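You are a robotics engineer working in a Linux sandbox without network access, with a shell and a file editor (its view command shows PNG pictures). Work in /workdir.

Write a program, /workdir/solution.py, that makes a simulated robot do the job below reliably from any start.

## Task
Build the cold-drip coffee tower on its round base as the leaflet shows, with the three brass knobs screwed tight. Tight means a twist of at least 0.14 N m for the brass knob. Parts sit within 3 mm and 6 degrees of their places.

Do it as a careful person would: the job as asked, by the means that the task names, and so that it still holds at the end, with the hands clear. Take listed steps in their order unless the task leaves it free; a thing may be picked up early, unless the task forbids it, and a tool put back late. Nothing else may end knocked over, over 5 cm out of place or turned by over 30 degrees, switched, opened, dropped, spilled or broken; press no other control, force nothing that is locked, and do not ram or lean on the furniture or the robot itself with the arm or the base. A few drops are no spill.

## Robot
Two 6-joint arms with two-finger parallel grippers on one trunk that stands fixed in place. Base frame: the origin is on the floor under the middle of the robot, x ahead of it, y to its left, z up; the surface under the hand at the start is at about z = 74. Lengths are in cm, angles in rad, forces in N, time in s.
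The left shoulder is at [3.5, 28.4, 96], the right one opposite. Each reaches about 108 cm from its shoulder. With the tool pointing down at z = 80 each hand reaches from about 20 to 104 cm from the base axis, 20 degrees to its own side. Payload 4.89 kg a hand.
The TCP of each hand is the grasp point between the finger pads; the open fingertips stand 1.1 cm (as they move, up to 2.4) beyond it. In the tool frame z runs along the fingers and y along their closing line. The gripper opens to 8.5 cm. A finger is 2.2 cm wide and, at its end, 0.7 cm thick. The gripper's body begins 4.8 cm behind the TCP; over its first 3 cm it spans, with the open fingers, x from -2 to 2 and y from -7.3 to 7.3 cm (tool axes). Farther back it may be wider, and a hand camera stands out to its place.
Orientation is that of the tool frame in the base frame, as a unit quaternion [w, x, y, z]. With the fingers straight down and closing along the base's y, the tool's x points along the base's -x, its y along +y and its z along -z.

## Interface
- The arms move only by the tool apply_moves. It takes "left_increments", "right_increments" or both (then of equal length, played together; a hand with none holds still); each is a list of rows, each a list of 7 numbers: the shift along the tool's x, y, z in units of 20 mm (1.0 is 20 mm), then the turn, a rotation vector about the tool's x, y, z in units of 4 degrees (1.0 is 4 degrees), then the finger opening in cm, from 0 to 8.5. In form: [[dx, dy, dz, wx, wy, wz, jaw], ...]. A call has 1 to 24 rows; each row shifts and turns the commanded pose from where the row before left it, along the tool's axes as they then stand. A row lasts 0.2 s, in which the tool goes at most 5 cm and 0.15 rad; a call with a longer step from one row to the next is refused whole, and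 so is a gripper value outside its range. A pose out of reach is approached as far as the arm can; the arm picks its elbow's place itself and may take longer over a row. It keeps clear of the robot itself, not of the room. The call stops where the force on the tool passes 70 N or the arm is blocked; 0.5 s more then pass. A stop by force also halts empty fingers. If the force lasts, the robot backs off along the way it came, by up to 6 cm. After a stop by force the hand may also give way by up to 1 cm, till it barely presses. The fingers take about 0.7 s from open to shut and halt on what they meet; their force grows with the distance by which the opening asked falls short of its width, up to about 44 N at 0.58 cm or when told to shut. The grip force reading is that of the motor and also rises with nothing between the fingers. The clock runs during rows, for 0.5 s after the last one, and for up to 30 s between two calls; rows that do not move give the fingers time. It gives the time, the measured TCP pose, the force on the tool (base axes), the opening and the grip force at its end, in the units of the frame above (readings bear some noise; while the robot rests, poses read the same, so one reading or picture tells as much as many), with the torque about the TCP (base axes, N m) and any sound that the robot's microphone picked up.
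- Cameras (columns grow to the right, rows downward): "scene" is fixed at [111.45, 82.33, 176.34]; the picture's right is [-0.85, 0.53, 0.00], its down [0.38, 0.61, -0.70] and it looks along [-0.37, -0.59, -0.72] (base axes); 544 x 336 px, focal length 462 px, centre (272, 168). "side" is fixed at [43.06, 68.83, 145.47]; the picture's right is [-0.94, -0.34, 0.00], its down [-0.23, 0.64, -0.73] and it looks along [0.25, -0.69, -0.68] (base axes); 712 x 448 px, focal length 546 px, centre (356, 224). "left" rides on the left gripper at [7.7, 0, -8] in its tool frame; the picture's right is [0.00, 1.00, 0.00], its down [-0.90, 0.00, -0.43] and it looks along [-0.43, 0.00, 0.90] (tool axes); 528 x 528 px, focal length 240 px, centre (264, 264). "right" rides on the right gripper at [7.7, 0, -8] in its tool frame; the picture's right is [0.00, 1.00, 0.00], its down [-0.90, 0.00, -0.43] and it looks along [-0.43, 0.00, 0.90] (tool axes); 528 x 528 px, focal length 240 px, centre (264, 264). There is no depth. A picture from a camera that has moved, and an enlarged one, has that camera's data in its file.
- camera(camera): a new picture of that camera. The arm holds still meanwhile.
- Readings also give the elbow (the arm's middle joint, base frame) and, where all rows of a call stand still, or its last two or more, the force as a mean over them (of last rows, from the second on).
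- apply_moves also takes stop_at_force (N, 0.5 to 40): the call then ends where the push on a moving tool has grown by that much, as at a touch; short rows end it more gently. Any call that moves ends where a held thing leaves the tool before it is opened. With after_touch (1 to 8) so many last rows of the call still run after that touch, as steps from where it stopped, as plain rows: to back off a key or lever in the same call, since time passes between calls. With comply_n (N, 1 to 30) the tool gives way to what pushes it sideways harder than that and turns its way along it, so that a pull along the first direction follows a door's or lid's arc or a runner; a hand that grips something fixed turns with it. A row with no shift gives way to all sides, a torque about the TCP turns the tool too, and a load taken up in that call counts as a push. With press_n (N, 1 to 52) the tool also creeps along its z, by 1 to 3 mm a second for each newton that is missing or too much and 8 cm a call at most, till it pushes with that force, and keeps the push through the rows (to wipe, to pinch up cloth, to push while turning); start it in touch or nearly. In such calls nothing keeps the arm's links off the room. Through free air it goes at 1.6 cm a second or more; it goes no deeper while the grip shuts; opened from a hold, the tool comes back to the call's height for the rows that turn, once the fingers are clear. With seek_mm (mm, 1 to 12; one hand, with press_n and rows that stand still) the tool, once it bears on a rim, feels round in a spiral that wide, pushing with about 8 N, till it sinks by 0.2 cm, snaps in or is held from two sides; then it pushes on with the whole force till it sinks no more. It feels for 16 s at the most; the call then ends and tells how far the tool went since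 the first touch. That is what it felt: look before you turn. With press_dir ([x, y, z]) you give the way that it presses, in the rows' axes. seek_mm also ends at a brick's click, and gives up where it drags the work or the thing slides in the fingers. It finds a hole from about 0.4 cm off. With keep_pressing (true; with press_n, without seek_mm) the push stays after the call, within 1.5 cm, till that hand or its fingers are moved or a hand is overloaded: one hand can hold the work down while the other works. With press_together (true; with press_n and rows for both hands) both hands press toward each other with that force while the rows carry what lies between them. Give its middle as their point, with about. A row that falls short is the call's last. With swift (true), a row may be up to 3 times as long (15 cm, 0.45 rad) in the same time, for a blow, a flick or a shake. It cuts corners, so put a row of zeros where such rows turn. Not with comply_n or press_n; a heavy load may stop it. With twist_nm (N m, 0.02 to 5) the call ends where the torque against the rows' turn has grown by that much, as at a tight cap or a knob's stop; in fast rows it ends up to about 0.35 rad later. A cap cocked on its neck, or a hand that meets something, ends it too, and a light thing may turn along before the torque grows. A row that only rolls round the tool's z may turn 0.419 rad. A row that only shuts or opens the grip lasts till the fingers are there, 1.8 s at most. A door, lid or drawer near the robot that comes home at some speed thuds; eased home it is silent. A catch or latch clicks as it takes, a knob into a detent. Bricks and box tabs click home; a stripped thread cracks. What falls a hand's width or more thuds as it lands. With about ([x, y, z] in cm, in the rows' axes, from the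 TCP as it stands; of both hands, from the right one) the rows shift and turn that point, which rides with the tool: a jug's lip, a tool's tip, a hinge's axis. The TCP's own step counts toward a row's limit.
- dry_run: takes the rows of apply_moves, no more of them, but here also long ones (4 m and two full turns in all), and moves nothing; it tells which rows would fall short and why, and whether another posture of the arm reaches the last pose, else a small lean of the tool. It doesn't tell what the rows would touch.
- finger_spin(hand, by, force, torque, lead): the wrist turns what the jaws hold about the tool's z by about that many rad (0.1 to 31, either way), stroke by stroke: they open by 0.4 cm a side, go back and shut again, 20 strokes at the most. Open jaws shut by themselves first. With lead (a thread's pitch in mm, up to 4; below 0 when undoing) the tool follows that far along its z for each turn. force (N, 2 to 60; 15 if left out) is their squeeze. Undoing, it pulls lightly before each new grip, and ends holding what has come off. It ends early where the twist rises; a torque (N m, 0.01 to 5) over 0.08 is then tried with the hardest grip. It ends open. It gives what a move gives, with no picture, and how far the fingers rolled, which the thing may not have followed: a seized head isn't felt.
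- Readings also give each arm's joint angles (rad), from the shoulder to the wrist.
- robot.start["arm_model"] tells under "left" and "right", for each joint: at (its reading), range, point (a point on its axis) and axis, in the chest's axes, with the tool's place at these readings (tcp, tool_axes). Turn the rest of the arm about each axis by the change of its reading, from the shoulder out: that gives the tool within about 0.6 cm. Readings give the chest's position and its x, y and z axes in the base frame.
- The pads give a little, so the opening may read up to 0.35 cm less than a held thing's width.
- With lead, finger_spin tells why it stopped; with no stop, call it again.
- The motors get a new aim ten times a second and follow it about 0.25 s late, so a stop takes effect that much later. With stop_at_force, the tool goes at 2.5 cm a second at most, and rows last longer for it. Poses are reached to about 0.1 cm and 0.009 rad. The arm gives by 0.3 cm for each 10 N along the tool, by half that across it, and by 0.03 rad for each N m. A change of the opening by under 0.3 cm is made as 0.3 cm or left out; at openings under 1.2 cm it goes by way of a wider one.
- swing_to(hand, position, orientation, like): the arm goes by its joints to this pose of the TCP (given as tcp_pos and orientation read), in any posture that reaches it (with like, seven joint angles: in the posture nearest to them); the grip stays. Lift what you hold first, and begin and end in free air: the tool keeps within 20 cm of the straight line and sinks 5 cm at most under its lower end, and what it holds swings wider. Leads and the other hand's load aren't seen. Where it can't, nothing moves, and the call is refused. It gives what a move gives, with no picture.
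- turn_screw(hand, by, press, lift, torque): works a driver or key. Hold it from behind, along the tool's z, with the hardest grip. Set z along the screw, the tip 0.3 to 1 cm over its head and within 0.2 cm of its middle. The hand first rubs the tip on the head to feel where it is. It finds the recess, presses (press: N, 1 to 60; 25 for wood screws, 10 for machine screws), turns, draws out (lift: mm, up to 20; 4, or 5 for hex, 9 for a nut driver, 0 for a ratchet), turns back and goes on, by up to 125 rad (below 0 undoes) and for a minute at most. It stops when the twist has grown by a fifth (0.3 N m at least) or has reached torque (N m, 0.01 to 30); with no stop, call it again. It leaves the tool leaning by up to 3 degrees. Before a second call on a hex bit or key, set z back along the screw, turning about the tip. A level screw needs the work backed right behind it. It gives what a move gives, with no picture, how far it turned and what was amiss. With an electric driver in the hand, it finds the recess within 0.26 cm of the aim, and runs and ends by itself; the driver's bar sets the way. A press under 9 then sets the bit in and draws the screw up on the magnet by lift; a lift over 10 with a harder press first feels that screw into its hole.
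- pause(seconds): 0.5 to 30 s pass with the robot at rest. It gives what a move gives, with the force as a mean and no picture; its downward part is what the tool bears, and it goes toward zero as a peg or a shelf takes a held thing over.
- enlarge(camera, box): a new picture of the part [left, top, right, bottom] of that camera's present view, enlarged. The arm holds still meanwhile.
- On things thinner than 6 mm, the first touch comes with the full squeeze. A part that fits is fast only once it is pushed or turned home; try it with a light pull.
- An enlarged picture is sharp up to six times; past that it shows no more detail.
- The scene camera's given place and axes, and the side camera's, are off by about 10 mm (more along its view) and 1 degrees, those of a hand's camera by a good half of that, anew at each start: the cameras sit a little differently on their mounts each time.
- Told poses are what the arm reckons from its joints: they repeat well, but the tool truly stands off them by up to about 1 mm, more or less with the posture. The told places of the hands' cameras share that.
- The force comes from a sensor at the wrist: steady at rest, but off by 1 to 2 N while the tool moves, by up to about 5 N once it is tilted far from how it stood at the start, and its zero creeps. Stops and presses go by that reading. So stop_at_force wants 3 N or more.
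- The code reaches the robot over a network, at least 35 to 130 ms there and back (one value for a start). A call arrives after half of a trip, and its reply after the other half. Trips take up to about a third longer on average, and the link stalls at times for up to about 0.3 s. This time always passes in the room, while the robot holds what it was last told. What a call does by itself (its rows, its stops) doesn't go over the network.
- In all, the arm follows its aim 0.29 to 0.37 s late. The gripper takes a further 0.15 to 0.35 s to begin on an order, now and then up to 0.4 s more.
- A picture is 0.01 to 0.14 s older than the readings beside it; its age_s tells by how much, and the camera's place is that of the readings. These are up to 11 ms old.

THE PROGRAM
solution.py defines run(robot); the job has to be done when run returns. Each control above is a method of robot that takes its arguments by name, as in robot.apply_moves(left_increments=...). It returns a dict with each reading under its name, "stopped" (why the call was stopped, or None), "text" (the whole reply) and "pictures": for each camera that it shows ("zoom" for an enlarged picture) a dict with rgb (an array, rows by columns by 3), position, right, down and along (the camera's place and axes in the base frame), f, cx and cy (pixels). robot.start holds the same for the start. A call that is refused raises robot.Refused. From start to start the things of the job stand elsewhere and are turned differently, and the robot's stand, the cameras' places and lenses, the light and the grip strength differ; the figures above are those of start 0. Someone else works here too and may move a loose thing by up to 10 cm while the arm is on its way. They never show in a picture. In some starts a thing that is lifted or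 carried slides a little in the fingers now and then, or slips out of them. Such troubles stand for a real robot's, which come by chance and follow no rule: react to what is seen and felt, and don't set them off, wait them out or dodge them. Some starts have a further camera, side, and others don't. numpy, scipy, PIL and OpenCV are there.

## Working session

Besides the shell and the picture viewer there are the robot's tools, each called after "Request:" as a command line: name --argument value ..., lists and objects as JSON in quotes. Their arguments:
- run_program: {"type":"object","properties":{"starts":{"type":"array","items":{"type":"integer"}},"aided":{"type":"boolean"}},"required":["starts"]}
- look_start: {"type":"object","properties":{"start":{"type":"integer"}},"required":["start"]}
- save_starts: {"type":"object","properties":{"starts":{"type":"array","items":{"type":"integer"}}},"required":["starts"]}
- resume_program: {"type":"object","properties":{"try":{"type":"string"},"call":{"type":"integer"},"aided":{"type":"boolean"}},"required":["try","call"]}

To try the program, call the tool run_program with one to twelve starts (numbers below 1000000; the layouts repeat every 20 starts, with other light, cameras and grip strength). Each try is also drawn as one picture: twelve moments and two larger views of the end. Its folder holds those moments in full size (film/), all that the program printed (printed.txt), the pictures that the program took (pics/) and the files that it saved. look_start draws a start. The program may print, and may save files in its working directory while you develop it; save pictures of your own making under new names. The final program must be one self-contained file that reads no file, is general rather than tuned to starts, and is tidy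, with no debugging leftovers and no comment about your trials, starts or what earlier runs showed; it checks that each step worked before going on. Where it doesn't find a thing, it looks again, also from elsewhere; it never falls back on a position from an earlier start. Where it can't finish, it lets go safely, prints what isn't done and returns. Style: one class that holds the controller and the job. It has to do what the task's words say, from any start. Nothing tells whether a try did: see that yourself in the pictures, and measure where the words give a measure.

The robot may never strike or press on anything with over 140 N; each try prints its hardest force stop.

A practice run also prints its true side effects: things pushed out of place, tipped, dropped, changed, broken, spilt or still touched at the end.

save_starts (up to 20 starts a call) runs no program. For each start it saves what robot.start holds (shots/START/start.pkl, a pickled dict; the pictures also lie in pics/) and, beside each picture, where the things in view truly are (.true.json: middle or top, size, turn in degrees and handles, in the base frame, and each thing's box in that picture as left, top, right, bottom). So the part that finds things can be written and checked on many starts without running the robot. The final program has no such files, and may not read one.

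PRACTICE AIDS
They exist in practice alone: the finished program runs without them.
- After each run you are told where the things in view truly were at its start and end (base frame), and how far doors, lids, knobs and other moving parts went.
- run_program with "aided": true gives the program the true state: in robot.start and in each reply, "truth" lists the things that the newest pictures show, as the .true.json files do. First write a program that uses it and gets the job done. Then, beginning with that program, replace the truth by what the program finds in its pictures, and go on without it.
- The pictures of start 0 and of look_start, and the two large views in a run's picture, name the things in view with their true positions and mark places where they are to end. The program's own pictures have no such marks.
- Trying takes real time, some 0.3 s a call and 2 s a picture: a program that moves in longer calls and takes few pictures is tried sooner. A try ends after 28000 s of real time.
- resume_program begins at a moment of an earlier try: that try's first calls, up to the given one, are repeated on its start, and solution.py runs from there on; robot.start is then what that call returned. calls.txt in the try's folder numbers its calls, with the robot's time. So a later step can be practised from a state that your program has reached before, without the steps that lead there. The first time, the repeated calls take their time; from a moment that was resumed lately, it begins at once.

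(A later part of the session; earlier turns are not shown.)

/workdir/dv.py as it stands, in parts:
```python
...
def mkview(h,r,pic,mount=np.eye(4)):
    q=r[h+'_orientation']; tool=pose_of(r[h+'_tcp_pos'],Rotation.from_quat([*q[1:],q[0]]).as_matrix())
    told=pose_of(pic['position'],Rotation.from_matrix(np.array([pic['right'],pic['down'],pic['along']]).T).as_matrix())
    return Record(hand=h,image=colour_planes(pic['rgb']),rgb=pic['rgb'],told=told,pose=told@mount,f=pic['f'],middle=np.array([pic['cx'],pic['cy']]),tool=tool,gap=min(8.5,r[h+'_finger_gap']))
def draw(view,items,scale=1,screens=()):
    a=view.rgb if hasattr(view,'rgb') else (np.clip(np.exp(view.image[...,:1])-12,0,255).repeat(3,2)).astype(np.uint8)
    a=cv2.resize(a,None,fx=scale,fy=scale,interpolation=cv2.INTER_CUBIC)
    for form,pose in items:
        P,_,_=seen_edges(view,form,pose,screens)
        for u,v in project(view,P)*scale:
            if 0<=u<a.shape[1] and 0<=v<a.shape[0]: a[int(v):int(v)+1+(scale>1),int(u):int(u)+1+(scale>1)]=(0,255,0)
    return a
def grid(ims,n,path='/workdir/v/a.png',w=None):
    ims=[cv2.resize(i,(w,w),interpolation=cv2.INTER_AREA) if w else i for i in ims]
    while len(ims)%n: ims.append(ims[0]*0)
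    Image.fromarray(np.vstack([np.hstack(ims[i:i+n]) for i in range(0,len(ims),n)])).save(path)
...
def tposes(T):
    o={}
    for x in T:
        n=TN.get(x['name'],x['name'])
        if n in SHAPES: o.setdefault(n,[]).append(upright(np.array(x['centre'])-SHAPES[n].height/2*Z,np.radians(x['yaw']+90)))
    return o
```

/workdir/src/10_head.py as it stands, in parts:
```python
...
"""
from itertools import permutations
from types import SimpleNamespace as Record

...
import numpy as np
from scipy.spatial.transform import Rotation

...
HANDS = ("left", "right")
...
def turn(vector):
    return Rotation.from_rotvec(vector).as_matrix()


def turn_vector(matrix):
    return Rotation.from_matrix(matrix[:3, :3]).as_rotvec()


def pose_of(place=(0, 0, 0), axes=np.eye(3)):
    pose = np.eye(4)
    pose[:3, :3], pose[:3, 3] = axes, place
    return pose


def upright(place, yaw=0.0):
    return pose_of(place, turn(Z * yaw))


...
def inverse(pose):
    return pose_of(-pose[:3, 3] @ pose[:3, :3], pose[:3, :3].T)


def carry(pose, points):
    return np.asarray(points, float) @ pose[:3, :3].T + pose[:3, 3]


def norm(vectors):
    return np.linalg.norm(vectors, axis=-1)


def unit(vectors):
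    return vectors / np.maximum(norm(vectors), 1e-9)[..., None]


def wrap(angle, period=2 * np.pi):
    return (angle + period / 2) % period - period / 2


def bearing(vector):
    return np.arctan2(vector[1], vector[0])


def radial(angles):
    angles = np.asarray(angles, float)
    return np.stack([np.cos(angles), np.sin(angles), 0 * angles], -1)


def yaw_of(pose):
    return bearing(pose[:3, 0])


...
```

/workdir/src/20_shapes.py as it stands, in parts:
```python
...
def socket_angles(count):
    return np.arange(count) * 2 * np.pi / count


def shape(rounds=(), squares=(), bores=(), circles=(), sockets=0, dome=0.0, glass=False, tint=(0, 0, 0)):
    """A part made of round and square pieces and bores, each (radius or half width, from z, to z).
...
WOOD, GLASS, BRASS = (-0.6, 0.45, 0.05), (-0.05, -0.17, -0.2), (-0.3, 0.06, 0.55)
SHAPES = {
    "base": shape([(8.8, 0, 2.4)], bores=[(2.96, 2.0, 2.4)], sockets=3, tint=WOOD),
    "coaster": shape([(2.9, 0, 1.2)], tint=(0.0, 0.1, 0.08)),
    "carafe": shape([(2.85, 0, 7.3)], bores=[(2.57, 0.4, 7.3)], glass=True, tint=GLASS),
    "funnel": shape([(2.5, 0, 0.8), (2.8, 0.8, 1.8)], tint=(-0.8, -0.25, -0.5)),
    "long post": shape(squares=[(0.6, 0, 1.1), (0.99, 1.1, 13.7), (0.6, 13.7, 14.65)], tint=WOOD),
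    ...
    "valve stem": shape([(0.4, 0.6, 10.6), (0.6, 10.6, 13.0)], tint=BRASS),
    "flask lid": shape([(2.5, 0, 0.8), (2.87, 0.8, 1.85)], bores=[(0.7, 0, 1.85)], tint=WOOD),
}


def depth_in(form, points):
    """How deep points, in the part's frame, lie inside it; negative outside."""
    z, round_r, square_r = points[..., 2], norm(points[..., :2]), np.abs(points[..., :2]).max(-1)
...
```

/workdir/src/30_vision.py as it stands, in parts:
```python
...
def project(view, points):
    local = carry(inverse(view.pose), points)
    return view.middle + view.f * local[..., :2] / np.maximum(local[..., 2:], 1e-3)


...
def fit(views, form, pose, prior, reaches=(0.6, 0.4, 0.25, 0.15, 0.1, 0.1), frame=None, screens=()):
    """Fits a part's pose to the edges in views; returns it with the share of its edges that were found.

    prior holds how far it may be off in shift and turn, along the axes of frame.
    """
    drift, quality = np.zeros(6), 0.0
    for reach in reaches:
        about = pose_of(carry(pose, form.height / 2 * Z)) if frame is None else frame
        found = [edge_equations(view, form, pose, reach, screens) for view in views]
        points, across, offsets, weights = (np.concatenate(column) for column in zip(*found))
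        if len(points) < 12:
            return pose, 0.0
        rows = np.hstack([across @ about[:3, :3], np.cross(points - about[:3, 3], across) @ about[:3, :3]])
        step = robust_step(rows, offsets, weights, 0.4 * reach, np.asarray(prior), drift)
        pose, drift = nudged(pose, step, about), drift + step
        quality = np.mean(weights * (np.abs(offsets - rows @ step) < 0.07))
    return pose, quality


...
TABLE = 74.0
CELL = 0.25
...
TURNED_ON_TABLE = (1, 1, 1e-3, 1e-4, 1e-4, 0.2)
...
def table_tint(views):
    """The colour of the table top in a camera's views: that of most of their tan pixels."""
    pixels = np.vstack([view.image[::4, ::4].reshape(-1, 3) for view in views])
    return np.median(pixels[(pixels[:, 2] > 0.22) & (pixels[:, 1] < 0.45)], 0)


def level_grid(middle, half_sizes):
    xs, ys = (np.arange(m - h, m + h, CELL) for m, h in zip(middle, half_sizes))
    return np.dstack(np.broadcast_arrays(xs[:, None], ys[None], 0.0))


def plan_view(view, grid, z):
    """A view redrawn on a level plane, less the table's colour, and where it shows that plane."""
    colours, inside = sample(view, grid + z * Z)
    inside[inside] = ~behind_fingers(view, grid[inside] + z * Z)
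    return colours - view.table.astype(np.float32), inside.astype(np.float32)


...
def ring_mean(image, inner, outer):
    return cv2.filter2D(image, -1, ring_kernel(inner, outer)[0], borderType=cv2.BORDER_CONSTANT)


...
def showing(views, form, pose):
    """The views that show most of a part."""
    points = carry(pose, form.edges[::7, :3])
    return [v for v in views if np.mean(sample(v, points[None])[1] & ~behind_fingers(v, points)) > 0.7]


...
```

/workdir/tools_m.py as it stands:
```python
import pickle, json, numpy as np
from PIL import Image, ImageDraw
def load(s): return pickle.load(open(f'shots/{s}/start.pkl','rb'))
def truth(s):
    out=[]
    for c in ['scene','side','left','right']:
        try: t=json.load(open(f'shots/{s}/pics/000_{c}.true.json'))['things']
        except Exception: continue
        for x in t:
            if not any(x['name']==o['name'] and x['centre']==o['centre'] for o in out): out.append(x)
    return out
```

View /workdir/v/a.png

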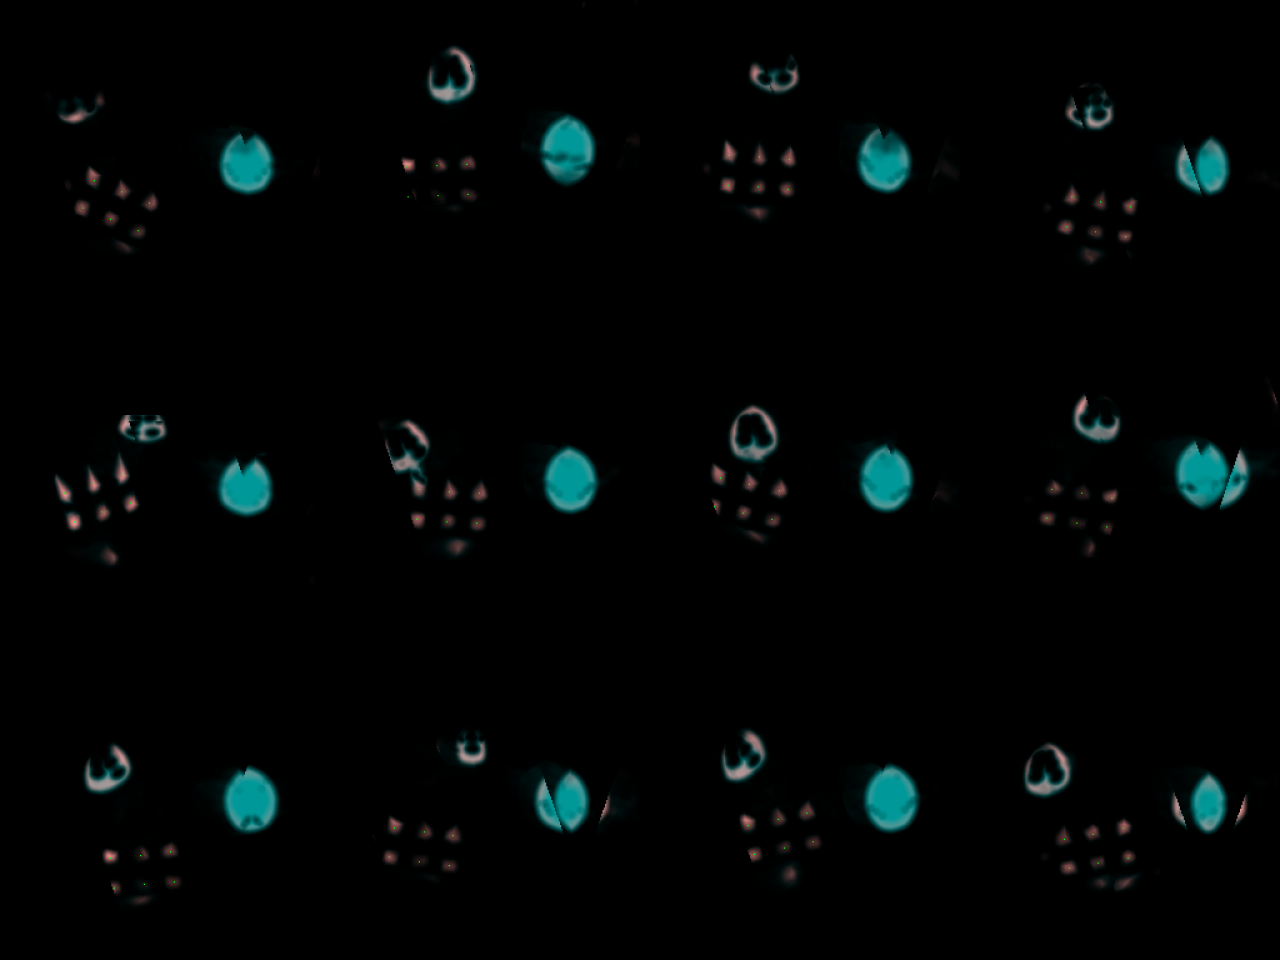

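```bash
cd /workdir && cat >> src/30_vision.py <<'E'


def part_at(name, pose, trust=1.0):
    return Record(name=name, form=SHAPES[name], pose=pose, trust=trust)


def rack_pose(views, grid):
    """Where the rack stands, but for a half turn: where all views show wood at each of its six posts."""
    hull, seen = 1.0, 0
    for view in views:
        plans = [plan_view(view, grid, TABLE + z) for z in (4.5, 7.5, 10.5)]
        wood = np.min([np.clip(c[..., 1] / 0.2, 0, 1) * np.clip(-c[..., 0] / 0.2, 0, 1) for c, _ in plans], 0)
        inside = np.min([inside for _, inside in plans], 0)
        hull, seen = np.minimum(hull, np.where(inside > 0, ring_mean(wood, 0, 0.8), 1)), seen + inside
    hull = np.sqrt(np.maximum(hull * (seen >= 2), 0)).astype(np.float32)
    posts = [place for name, place in RACK if "post" in name]
    gaps = [(u, v, 0) for u in (-3, 3) for v in (-3, 0, 3)]
    best = (0.0, np.eye(4))
    for yaw in np.linspace(0, np.pi, 45, False):
        kernel = np.zeros((61, 61), np.float32)
        for places, weight in ((posts, 1), (gaps, -1)):
            kernel[tuple(np.round(carry(upright(0 * Z, yaw), places)[:, :2].T / CELL).astype(int) + 30)] = weight
        score = cv2.filter2D(hull, -1, kernel, borderType=cv2.BORDER_CONSTANT)
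        if score.max() > best[0]:
            best = (score.max(), upright(grid[np.unravel_index(score.argmax(), score.shape)] + TABLE * Z, yaw))
    return best[1]


def rack_parts(views, grid):
    """The rack, and the posts and the stem in it, the right way round."""
    pose, choices = rack_pose(views, grid), []
    for rack in (pose, pose @ upright(0 * Z, np.pi)):
        blocks = [part_at("rack", rack @ pose_of(u * X)) for u in (-3.0, 6.0)]
        parts = [part_at(name, rack @ pose_of(place)) for name, place in RACK]
        for part in parts + parts:
            others = [other for other in blocks + parts if other is not part]
            part.pose, part.trust = fit(showing(views, part.form, part.pose), part.form, part.pose, TURNED_ON_TABLE,
                                        (0.6, 0.35, 0.2), screens=others)
        choices.append((sum(part.trust for part in parts), blocks, parts))
    return max(choices, key=lambda choice: choice[0])[1:]
E
python3 - <<'E'
s=open('/workdir/src/20_shapes.py').read()
s=s.replace('''bores=[(0.7, 0, 1.85)], tint=WOOD),
}
''','''bores=[(0.7, 0, 1.85)], tint=WOOD),
    "rack": shape(squares=[(6.3, 0, 3.0)]),
}
RACK = [(name, (u, v, 1.9)) for name, v in (("long post", -3), ("short post", 3)) for u in (-6, 0, 6)]
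RACK.append(("valve stem", (10.2, 0, 0.6)))
''')
open('/workdir/src/20_shapes.py','w').write(s)
s=open('/workdir/src/30_vision.py').read()
s=s.replace('''    drift, quality = np.zeros(6), 0.0
    for reach in reaches:
''','''    drift, quality = np.zeros(6), 0.0
    for reach in reaches if views else ():
''')
open('/workdir/src/30_vision.py','w').write(s)
E
cat > t3.py <<'E'
from dv import *
import sys
M=pickle.load(open('v/mounts.pkl','rb'))
ims=[]
for f in sorted(M):
    T,sv,cal=pickle.load(open(f,'rb')); TP=tposes(T)
    S=[mkview(*c,M[f][c[0]]) for c in sv]
    tt={h:table_tint([v for v in S if v.hand==h]) for h in HANDS}
    for v in S: v.table=tt[v.hand]
    G=level_grid((72,-5),(36,72)); t=time.time()
    bl,ps=rack_parts(S,G)
    msg=''
    for p in ps:
        if p.name in TP:
            q=min(TP[p.name],key=lambda q:norm(q[:2,3]-p.pose[:2,3]))
            msg+=' %.2f(%.1f %.0f)'%(p.trust,norm(q[:2,3]-p.pose[:2,3]),np.degrees(wrap(yaw_of(q)-yaw_of(p.pose),np.pi/2)))
        else: msg+=' %.2f %s'%(p.trust,carry(inverse(bl[0].pose),p.pose[:3,3])-[3,0,0])
    print(f[14:17],msg,'%.1fs'%(time.time()-t))
    v=min(S,key=lambda v:abs(v.pose[1,3]-bl[1].pose[1,3]))
    a=draw(v,[(p.form,p.pose) for p in bl+ps],2,bl+ps); u,w=(project(v,bl[1].pose[:3,3]*.5+bl[0].pose[:3,3]*.5+5*Z)*2).astype(int)
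    a=np.pad(a,((300,300),(300,300),(0,0))); ims.append(a[w+50:w+550,u+50:u+550][::-1,::-1])
grid(ims[:6],3)
E
python3 t3.py
```

```text
0/s  0.64(0.1 3) 0.67(0.0 3) 0.64(0.0 0) 0.54(0.1 0) 0.64(0.1 1) 0.61(0.1 -2) 0.47 [10.27  0.39  0.6 ] 3.0s
105  0.39(0.5 -7) 0.36(0.9 11) 0.49(0.4 4) 0.45(0.6 -0) 0.54(0.5 -7) 0.36(0.8 0) 0.69 [10.79 -0.04  0.6 ] 2.6s
126  0.64(0.1 -3) 0.58(0.1 -2) 0.64(0.1 4) 0.59(0.1 -3) 0.59(0.1 2) 0.63(0.2 1) 0.44 [10.25  0.15  0.6 ] 3.1s
147  0.52(0.1 -1) 0.49(0.1 -4) 0.50(0.1 4) 0.60(0.0 -2) 0.61(0.1 -1) 0.62(0.1 -1) 0.41 [10.15  0.15  0.6 ] 3.1s
168  0.50(0.1 1) 0.56(0.1 0) 0.46(0.1 0) 0.55(0.0 0) 0.59(0.1 1) 0.58(0.1 3) 0.37 [10.14 -0.36  0.6 ] 2.8s
189  0.72(0.1 -2) 0.73(0.1 3) 0.41(0.4 -1) 0.73(0.1 1) 0.73(0.1 1) 0.47(0.1 8) 0.37 [10.44  0.5   0.6 ] 2.8s
21/  0.49(5.9 2) 0.70(0.0 2) 0.18(6.5 2) 0.33(0.7 1) 0.42(6.7 1) 0.16(12.9 10) 0.27 [10.58  0.13  0.6 ] 2.6s
210  0.81(0.1 -1) 0.71(0.2 -1) 0.67(0.1 1) 0.81(0.1 -1) 0.74(0.1 -3) 0.69(0.1 -1) 0.33 [10.05  0.13  0.6 ] 2.7s
231  0.70(0.1 1) 0.68(0.0 1) 0.74(0.1 0) 0.81(0.1 1) 0.76(0.0 0) 0.68(0.3 -0) 0.76 [10.57  0.1   0.6 ] 2.7s
252  0.68(0.1 -2) 0.70(0.0 2) 0.65(0.1 2) 0.75(0.1 -0) 0.70(0.1 -1) 0.48(0.2 11) 0.36 [10.48  0.17  0.6 ] 2.8s
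42/  0.66(0.0 -2) 0.54(0.1 -4) 0.23(1.0 10) 0.64(0.0 -1) 0.35(0.4 22) 0.41(0.5 16) 0.20 [ 9.86 -0.33  0.6 ] 2.8s
63/  0.62(0.1 -1) 0.75(0.0 0) 0.77(0.0 -2) 0.29(0.4 -1) 0.56(0.5 0) 0.29(0.6 1) 0.33 [10.28  0.27  0.6 ] 3.0s
84/  0.64(0.1 3) 0.30(5.6 -1) 0.19(11.7 -3) 0.27(6.6 -15) 0.25(0.8 -6) 0.13(5.2 -9) 0.12 [ 9.66 -0.24  0.6 ] 2.8s
```

View /workdir/v/a.png

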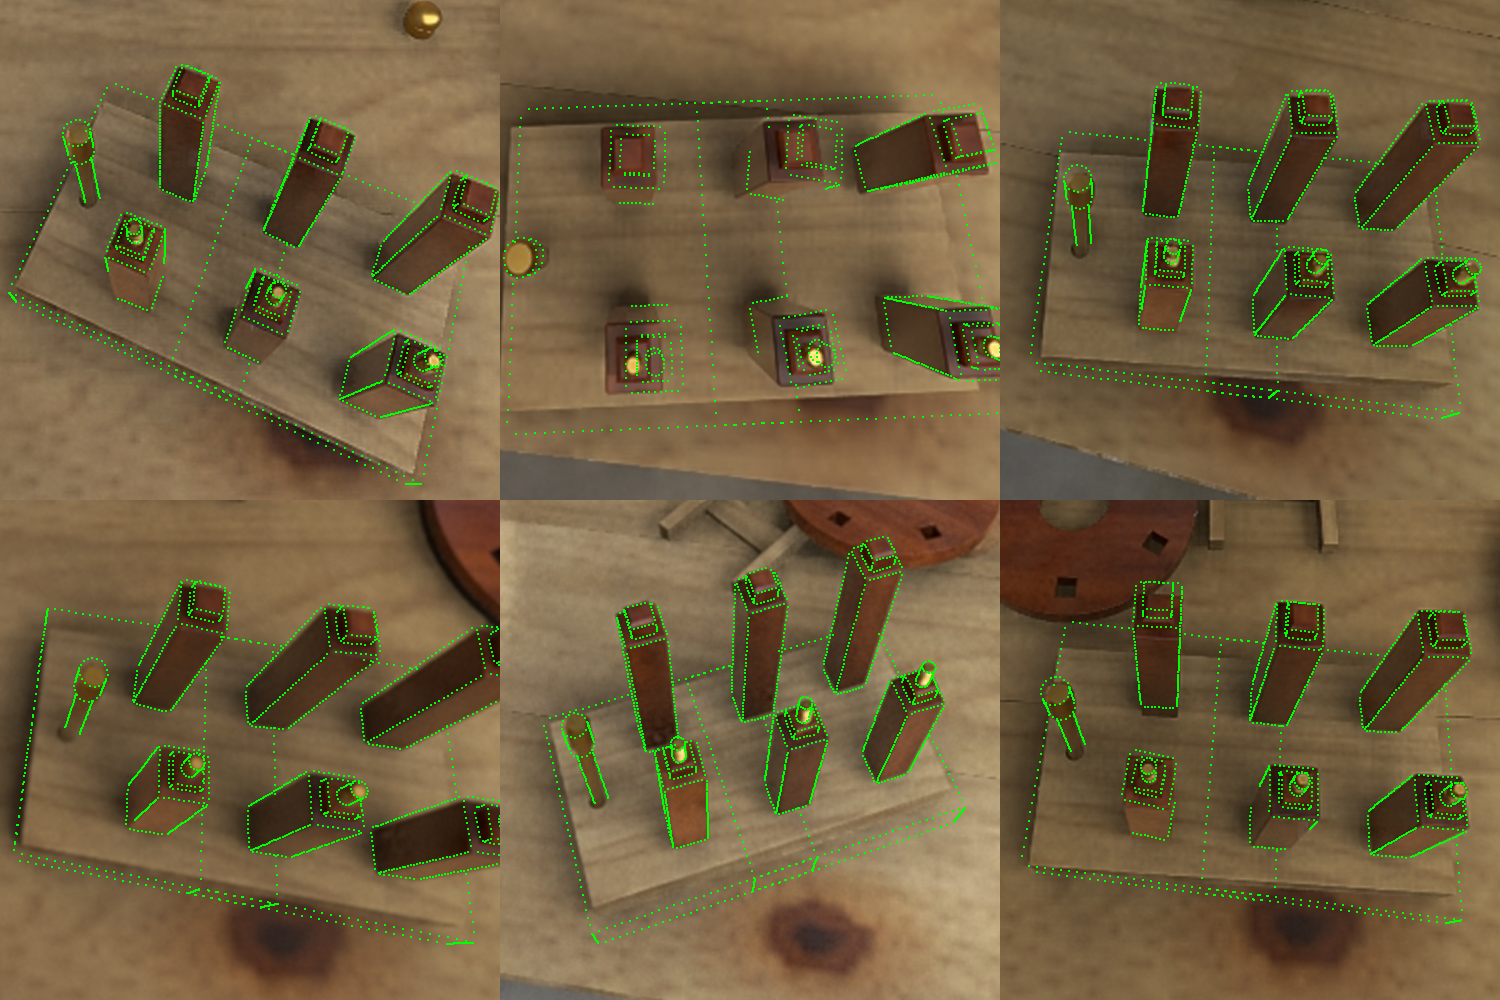

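```bash
cd /workdir && cat > src/40_hand.py <<'E'


# ---------------------------------------------------------------- the arms

DOWN = np.diag([-1.0, 1.0, -1.0])   # the tool's axes with the fingers down and the camera toward the robot
SIDE = {"left": 1, "right": -1}
ARM_FOOT = {hand: np.array([6.0, 42.0 * SIDE[hand], 96.0]) for hand in HANDS}
UPPER_ARM, FOREARM, WRIST_OFFSET, WRIST_LINK, HAND_LENGTH = 42.5, 39.2, 13.3, 10.0, 24.2
WIDE_OPEN = 8.5


def tip_length(gap):
    """How far the fingertips stand beyond the TCP at an opening."""
    return np.sqrt(5.75 ** 2 - (gap / 2 - 0.55) ** 2) - 3.3


def tool_axes(yaw, tilt):
    """The tool turned about the vertical, with its fingers tilted forward about their closing line."""
    return turn(Z * yaw) @ turn(-Y * tilt) @ DOWN


def heading(hand, place):
    return bearing(place - ARM_FOOT[hand])


def steering(hand, pose):
    """A tool pose as place, lean and yaw, with the yaw counted so that the wrist never passes its stop."""
    axes, ahead = pose[:3, :3] @ DOWN, heading(hand, pose[:3, 3])
    yaw = ahead + wrap(2 * np.arctan2(*Rotation.from_matrix(axes).as_quat()[2:]) - ahead)
    return np.array([*pose[:3, 3], *turn_vector(turn(-Z * yaw) @ axes)[:2], yaw])


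def between(hand, start, end, step, eased=False):
    """The poses on the straight way from start to end, at most a step apart."""
    first, change = steering(hand, start), steering(hand, end) - steering(hand, start)
    steps = max(norm(change[:3]) / step, (norm(change[3:5]) + abs(change[5])) / 0.14, 1e-3)
    shares = np.linspace(0, 1, int(np.ceil(steps * (1.5 if eased else 1.0))) + 1)
    if eased:
        shares = shares ** 2 * (3 - 2 * shares)
    return [pose_of(v[:3], turn(Z * v[5]) @ turn([v[3], v[4], 0]) @ DOWN) for v in first + shares[:, None] * change]


def rows_through(poses, jaw):
    steps = [inverse(before) @ after for before, after in zip(poses, poses[1:])]
    return [[*(step[:3, 3] / 2).tolist(), *(np.degrees(turn_vector(step)) / 4).tolist(), jaw] for step in steps]


def arm_joints(hand, poses):
    """The joints from the wrist to the elbow for each tool pose, and the reach that the arm has to spare."""
    offset = SIDE[hand] * WRIST_OFFSET
    wrist = poses[:, :3, 3] - HAND_LENGTH * poses[:, :3, 2] - ARM_FOOT[hand]
    across = radial(bearing(wrist.T) + np.arcsin(np.clip(offset / norm(wrist[:, :2]), -1, 1)) + np.pi / 2)
    link = wrist - WRIST_LINK * unit(np.cross(poses[:, :3, 2], across))
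    end = link + offset * across
    span = norm(end)[:, None]
    along = (UPPER_ARM ** 2 - FOREARM ** 2 + span ** 2) / (2 * span)
    elbow = along * unit(end) + np.sqrt(np.maximum(UPPER_ARM ** 2 - along ** 2, 0)) * np.cross(unit(end), across)
    return ARM_FOOT[hand] + np.stack([wrist, link, end, elbow], 1), UPPER_ARM + FOREARM - span[:, 0]


def spare_reach(hand, poses):
    return arm_joints(hand, np.reshape(poses, (-1, 4, 4)))[1]


def hand_balls(gap):
    """Balls (x, y, z, radius) that fill the gripper and its camera, in the tool's frame."""
    tip, knuckle = tip_length(gap), 4.3 + gap / WIDE_OPEN
    half = [(x, gap / 2 + 0.65, tip - z, 0.65) for x in (-0.45, 0.45) for z in (0.65, 1.6, 2.6, 3.6)]
    half += [(0, gap / 2 + 1.4, tip - 5.0, 1.6), (0, knuckle, -6.3, 2.0), (0, knuckle, -8.5, 2.0), (0, 1.5, -6.9, 2.1)]
    middle = [(8.15, 0, -9.4, 2.5), (4.8, 0, -11, 2.0), (-4.1, 0, -9.7, 2.2)]
    middle += [(0, 0, -z, 4.2) for z in (11, 15, 19.5, 24, 27)]
    return np.vstack([half, np.multiply(half, (1, -1, 1, 1)), middle])


def arm_balls(hand, poses, gap, load=()):
    """The middles (poses x balls x 3) and radii of balls that fill an arm; load holds points in the tool's frame."""
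    poses = np.reshape(poses, (-1, 4, 4))
    balls = np.vstack([hand_balls(gap), *([*point, 0.2] for point in load)])
    middles = [balls[:, :3] @ poses[:, :3, :3].transpose(0, 2, 1) + poses[:, None, :3, 3]]
    joints = arm_joints(hand, poses)[0]
    for index, shares in enumerate(((0.5, 1.0, 1.3), (0.4, 0.8, 1.15), np.linspace(0.1, 1, 8))):
        middles.append(joints[:, index, None] + np.array(shares)[:, None] * np.diff(joints, axis=1)[:, index, None])
    middles = np.hstack(middles)
    return middles, np.append(balls[:, 3], np.full(middles.shape[1] - len(balls), 4.8))


def clearance(middles, radii, things, other_arm):
    """For each pose of an arm, the least gap between its balls and things, the table or the other arm."""
    gaps = np.where(radii > 1, middles[..., 2] - TABLE, np.inf)
    for thing in things:
        near = norm(middles - thing.pose[:3, 3]) < thing.form.radius + thing.form.height + 10
        gaps[near] = np.minimum(gaps[near], -depth_in(thing.form, carry(inverse(thing.pose), middles[near])))
    large = other_arm[1] > 1
    apart = cdist(middles.reshape(-1, 3), other_arm[0][0, large]) - other_arm[1][large] - 3.0
    return (np.minimum(gaps, apart.min(1).reshape(gaps.shape)) - radii).min(1)


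# ---------------------------------------------------------------- the leaflet

def hold(width, floor, depth, side=0.0):
    """A grip from above: how wide the part is there, how low on it a fingertip may reach, how far the tips
    reach past the middle of the grip, and how far that middle lies from the part's axis."""
    return Record(width=width, floor=floor, depth=depth, side=side)


SHELF_HOLD = hold(5.87, 0.2, 0.6, side=5.01)    # one finger in the middle hole and one on the rim
HOLDS = {
    "coaster": hold(5.8, 0.42, 0.35), "carafe": hold(5.7, 4.6, 1.3), "funnel": hold(5.6, 0.95, 0.4),
    "long post": hold(2.0, 10.7, 1.5), "middle shelf": SHELF_HOLD, "brew cylinder": hold(4.55, 5.8, 1.3),
    "basket": hold(5.0, 4.8, 1.3), "shower disk": hold(5.0, 0.87, 0.36), "short post": hold(2.0, 8.0, 1.3),
    "top shelf": SHELF_HOLD, "knob": hold(2.0, 0.3, 0.5), "flask": hold(5.75, 7.3, 1.3),
    "valve stem": hold(1.2, 10.7, 1.1), "flask lid": hold(5.7, 0.92, 0.45),
}


def step_of(name, support, seat, entry, socket=None):
    """A part goes with its foot at the height seat over its support's, and meets it from entry above that."""
    return Record(name=name, support=support, seat=seat, entry=entry, socket=socket)


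STEPS = [
    step_of("coaster", "base", 2.0, 0.4),
    step_of("carafe", "base", 3.2, 0.0),
    step_of("funnel", "carafe", 6.5, 0.8),
    *(step_of("long post", "base", 1.3, 1.1, angle) for angle in socket_angles(3)),
    step_of("middle shelf", "long post", 13.7, 1.0),
    step_of("brew cylinder", "middle shelf", -2.0, 3.4),
    step_of("basket", "brew cylinder", 3.0, 5.6),
    step_of("shower disk", "basket", 5.95, 0.75),
    *(step_of("short post", "middle shelf", 0.3, 1.1, angle + np.pi / 3) for angle in socket_angles(3)),
    step_of("top shelf", "short post", 10.6, 2.5),
    *(step_of("knob", "top shelf", 1.4, 1.1, angle) for angle in socket_angles(3)),
    step_of("flask", "top shelf", -0.6, 2.0),
    step_of("valve stem", "flask", 0.7, 3.3),
    step_of("flask lid", "flask", 9.2, 4.5),
]


def grip_pose(name, spin, tilt, side=1):
    """The tool's pose in a part's frame when it holds the part."""
    grip = HOLDS[name]
    middle = side * grip.side * Y + (grip.floor + grip.depth * np.cos(tilt) + 1.1 * np.sin(tilt)) * Z
    return upright(0 * Z, spin) @ pose_of(middle, tool_axes(0, tilt)) @ pose_of((grip.depth - tip_length(grip.width)) * Z)


def hover_height(name):
    """How far over its grip the hand is clear of a part."""
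    return SHAPES[name].height - HOLDS[name].floor + 2.0


def symmetry(form):
    """How many ways round a part fits its place; 0 for any way."""
    return form.sockets or 4 * bool(form.squares)
E
python3 - <<'E'
s=open('/workdir/src/10_head.py').read()
s=s.replace("from itertools import permutations\n","from itertools import product\n")
s=s.replace("from scipy.spatial.transform","from scipy.spatial.distance import cdist\nfrom scipy.spatial.transform")
open('/workdir/src/10_head.py','w').write(s)
E
python3 - <<'E'
from tools_m import *
import numpy as np
from scipy.spatial.transform import Rotation
for s in range(20):
    d=load(s); o=[]
    for h in('left','right'):
        p=d['pictures'][h]; q=d[h+'_orientation']; R=Rotation.from_quat([*q[1:],q[0]]).as_matrix()
        o.append((np.round(R.T@(np.array(p['position'])-d[h+'_tcp_pos']),2),np.round(R.T@p['along'],3),round(p['f'],1),p['rgb'].shape[0]))
    print(s,o[0],o[1][2],d['chest position'],d['arm_model']['left']['point'][0],np.round(d['left_tcp_pos']),np.round(d['right_tcp_pos']))
E
df -h /workdir | tail -1; du -sh runs
```

```text
0 (array([ 7.69,  0.07, -8.  ]), array([-0.431, -0.001,  0.902]), 240.2, 528) 240.2 [0.01, -0.0, 96.0] [6.0, 42.0, 0.0] [ 52.  20. 108.] [ 57. -21. 104.]
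1 (array([ 7.68,  0.07, -7.95]), array([-0.43 ,  0.   ,  0.903]), 240.2, 528) 240.2 [0.0, -0.01, 96.0] [6.0, 42.0, 0.0] [ 62.  30. 102.] [ 53. -18. 107.]
2 (array([ 7.68,  0.08, -7.96]), array([-0.431,  0.   ,  0.902]), 240.2, 528) 240.2 [0.0, -0.01, 96.0] [6.0, 42.0, 0.0] [ 57.  41. 104.] [ 64. -20. 109.]
3 (array([ 7.69,  0.05, -7.97]), array([-0.43 ,  0.   ,  0.903]), 240.2, 528) 240.2 [-0.01, 0.0, 95.98] [6.0, 42.0, 0.0] [ 64.  30. 102.] [ 66. -33. 109.]
4 (array([ 7.7 ,  0.06, -7.95]), array([-0.432,  0.   ,  0.902]), 240.2, 528) 240.2 [0.0, -0.0, 96.0] [6.0, 42.0, 0.0] [ 55.  43. 101.] [ 55.  -9. 106.]
5 (array([ 7.69,  0.07, -7.94]), array([-0.431,  0.001,  0.902]), 240.2, 528) 240.2 [0.03, 0.01, 96.01] [6.0, 42.0, 0.0] [ 53.  18. 102.] [ 70. -34. 100.]
6 (array([ 7.67,  0.08, -7.97]), array([-0.431,  0.001,  0.902]), 240.2, 528) 240.2 [0.0, -0.01, 96.0] [6.0, 42.0, 0.0] [ 63.  13. 102.] [ 62. -49. 105.]
7 (array([ 7.71,  0.07, -7.98]), array([-0.432,  0.001,  0.902]), 240.2, 528) 240.2 [-0.01, -0.02, 96.01] [6.0, 42.0, 0.0] [ 64.  40. 103.] [ 53. -18. 107.]
8 (array([ 7.71,  0.06, -7.93]), array([-0.432, -0.001,  0.902]), 240.2, 528) 240.2 [-0.0, -0.01, 95.99] [6.0, 42.0, 0.0] [ 58.  21. 104.] [ 56. -26. 102.]
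9 (array([ 7.72,  0.09, -7.96]), array([-0.43 , -0.001,  0.903]), 240.2, 528) 240.2 [0.0, 0.01, 96.01] [6.0, 42.0, 0.0] [ 51.  23. 104.] [ 57. -23. 103.]
10 (array([ 7.7 ,  0.08, -7.98]), array([-0.431, -0.001,  0.902]), 240.2, 528) 240.2 [0.0, -0.02, 96.0] [6.0, 42.0, 0.0] [ 60.  20. 106.] [ 60. -24. 108.]
11 (array([ 7.71,  0.07, -7.95]), array([-0.432, -0.   ,  0.902]), 240.2, 528) 240.2 [0.01, -0.01, 96.01] [6.0, 42.0, 0.0] [ 65.  20. 105.] [ 58. -23. 108.]
12 (array([ 7.7 ,  0.06, -7.95]), array([-0.431, -0.   ,  0.902]), 240.2, 528) 240.2 [-0.0, -0.0, 96.01] [6.0, 42.0, 0.0] [ 52.  22. 108.] [ 55. -24.  99.]
13 (array([ 7.69,  0.05, -7.98]), array([-0.43 , -0.   ,  0.903]), 240.2, 528) 240.2 [0.0, 0.01, 96.01] [6.0, 42.0, 0.0] [ 51.  23. 108.] [ 58. -14. 103.]
14 (array([ 7.7 ,  0.09, -7.96]), array([-0.432, -0.   ,  0.902]), 240.2, 528) 240.2 [0.0, 0.01, 96.01] [6.0, 42.0, 0.0] [ 55.  12. 108.] [ 52. -39. 103.]
15 (array([ 7.66,  0.03, -7.99]), array([-0.431,  0.002,  0.902]), 240.2, 528) 240.2 [-0.0, -0.0, 96.01] [6.0, 42.0, 0.0] [ 69.  26. 102.] [ 65. -31. 104.]
16 (array([ 7.71,  0.05, -7.95]), array([-0.432,  0.002,  0.902]), 240.2, 528) 240.2 [-0.0, -0.01, 96.01] [6.0, 42.0, 0.0] [ 55.  42. 105.] [ 55. -11. 108.]
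17 (array([ 7.68,  0.05, -7.96]), array([-0.429,  0.001,  0.903]), 240.2, 528) 240.2 [-0.0, -0.0, 96.02] [6.0, 42.0, 0.0] [ 61.  27. 102.] [ 60. -29. 101.]
18 (array([ 7.67,  0.07, -7.94]), array([-0.429,  0.001,  0.903]), 240.2, 528) 240.2 [0.02, -0.0, 96.0] [6.0, 42.0, 0.0] [ 58.  20. 107.] [ 58. -22. 107.]
19 (array([ 7.67,  0.05, -7.96]), array([-0.43 ,  0.002,  0.903]), 240.2, 528) 240.2 [0.01, 0.01, 95.99] [6.0, 42.0, 0.0] [ 67.  29. 108.] [ 62. -35. 101.]
/dev/vda        252G  2.0G   80G   3% /
520M	runs
```

```bash
cd /workdir && ls runs/009_start21 runs/009_start21/pics | head -30; head -12 runs/009_start21/calls.txt; python3 - <<'E'
import pickle
T,sv,cal=pickle.load(open('runs/009_start21/sv.pkl','rb'))
r=sv[0][1]; print({k:v for k,v in r.items() if k not in('truth',)}); print({k:v for k,v in sv[0][2].items() if k!='rgb'})
E
```

```text
runs/009_start21:
calls.txt
film
film.png
pics
printed.txt
solution.py
sv.pkl

runs/009_start21/pics:
000_left.json
000_left.png
000_right.json
000_right.png
000_scene.json
000_scene.png
000_side.json
000_side.png
003_zoom.json
003_zoom.png
006_zoom.json
006_zoom.png
008_zoom.json
008_zoom.png
010_zoom.json
010_zoom.png
014_zoom.json
014_zoom.png
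018_zoom.json
018_zoom.png
1 1.8 s apply_moves
2 4.3 s apply_moves
3 4.3 s enlarge
4 5.4 s apply_moves
5 5.5 s enlarge
6 7.4 s apply_moves
7 7.5 s enlarge
8 9.4 s apply_moves
9 9.4 s enlarge
10 11.8 s apply_moves
11 13.7 s apply_moves
12 13.7 s enlarge
{'stopped': None, 'text': "t: 4.3\nleft_tcp_pos: [60.07, 30.34, 116.0]\nleft_orientation: [0.068, 0.001, 0.998, 0.002]\nleft_ft_force: [0.4, -0.7, -0.3]\nleft_moment: [0.11, 0.06, 0.0]\nleft_finger_gap: 8.53\nleft_finger_force: 0.2\nleft_joint angles: [-0.033, 0.03, 0.0, 1.538, 1.703, 1.569, -0.035]\nleft_elbow: [7.3, 41.32, 138.5]\nright_tcp_pos: [60.0, -47.64, 115.97]\nright_orientation: [0.07, 0.0, 0.998, 0.002]\nright_ft_force: [-0.7, 0.2, 0.9]\nright_moment: [-0.02, -0.04, -0.02]\nright_finger_gap: 8.53\nright_finger_force: 0.1\nright_joint angles: [-0.379, 0.002, 0.0, 1.566, 1.695, 1.517, -0.375]\nright_elbow: [6.31, -41.4, 138.52]\nright joints allow a turn about the tool's z of: [3.316, -2.618]\nchest position: [0.01, -0.02, 96.0]\nchest axes: [[1.0, 0.0, 0.0], [0.0, 1.0, -0.0001], [0.0, 0.0001, 1.0]]", 't': 4.3, 'left_tcp_pos': [60.07, 30.34, 116.0], 'left_orientation': [0.068, 0.001, 0.998, 0.002], 'left_ft_force': [0.4, -0.7, -0.3], 'left_moment': [0.11, 0.06, 0.0], 'left_finger_gap': 8.53, 'left_finger_force': 0.2, 'left_joint angles': [-0.033, 0.03, 0.0, 1.538, 1.703, 1.569, -0.035], 'left_elbow': [7.3, 41.32, 138.5], 'right_tcp_pos': [60.0, -47.64, 115.97], 'right_orientation': [0.07, 0.0, 0.998, 0.002], 'right_ft_force': [-0.7, 0.2, 0.9], 'right_moment': [-0.02, -0.04, -0.02], 'right_finger_gap': 8.53, 'right_finger_force': 0.1, 'right_joint angles': [-0.379, 0.002, 0.0, 1.566, 1.695, 1.517, -0.375], 'right_elbow': [6.31, -41.4, 138.52], "right joints allow a turn about the tool's z of": [3.316, -2.618], 'chest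 position': [0.01, -0.02, 96.0], 'chest axes': [[1.0, 0.0, 0.0], [0.0, 1.0, -0.0001], [0.0, 0.0001, 1.0]], 'pictures': {}}
{'position': array([ 51.16, -47.67, 122.87]), 'right': array([5.0e-04, 1.0e+00, 3.1e-03]), 'down': array([ 0.8348, -0.0021,  0.5505]), 'along': array([ 0.5505,  0.0023, -0.8348]), 'f': 411.8, 'cx': 264.0, 'cy': 452.6, 'age_s': 0.048}
```

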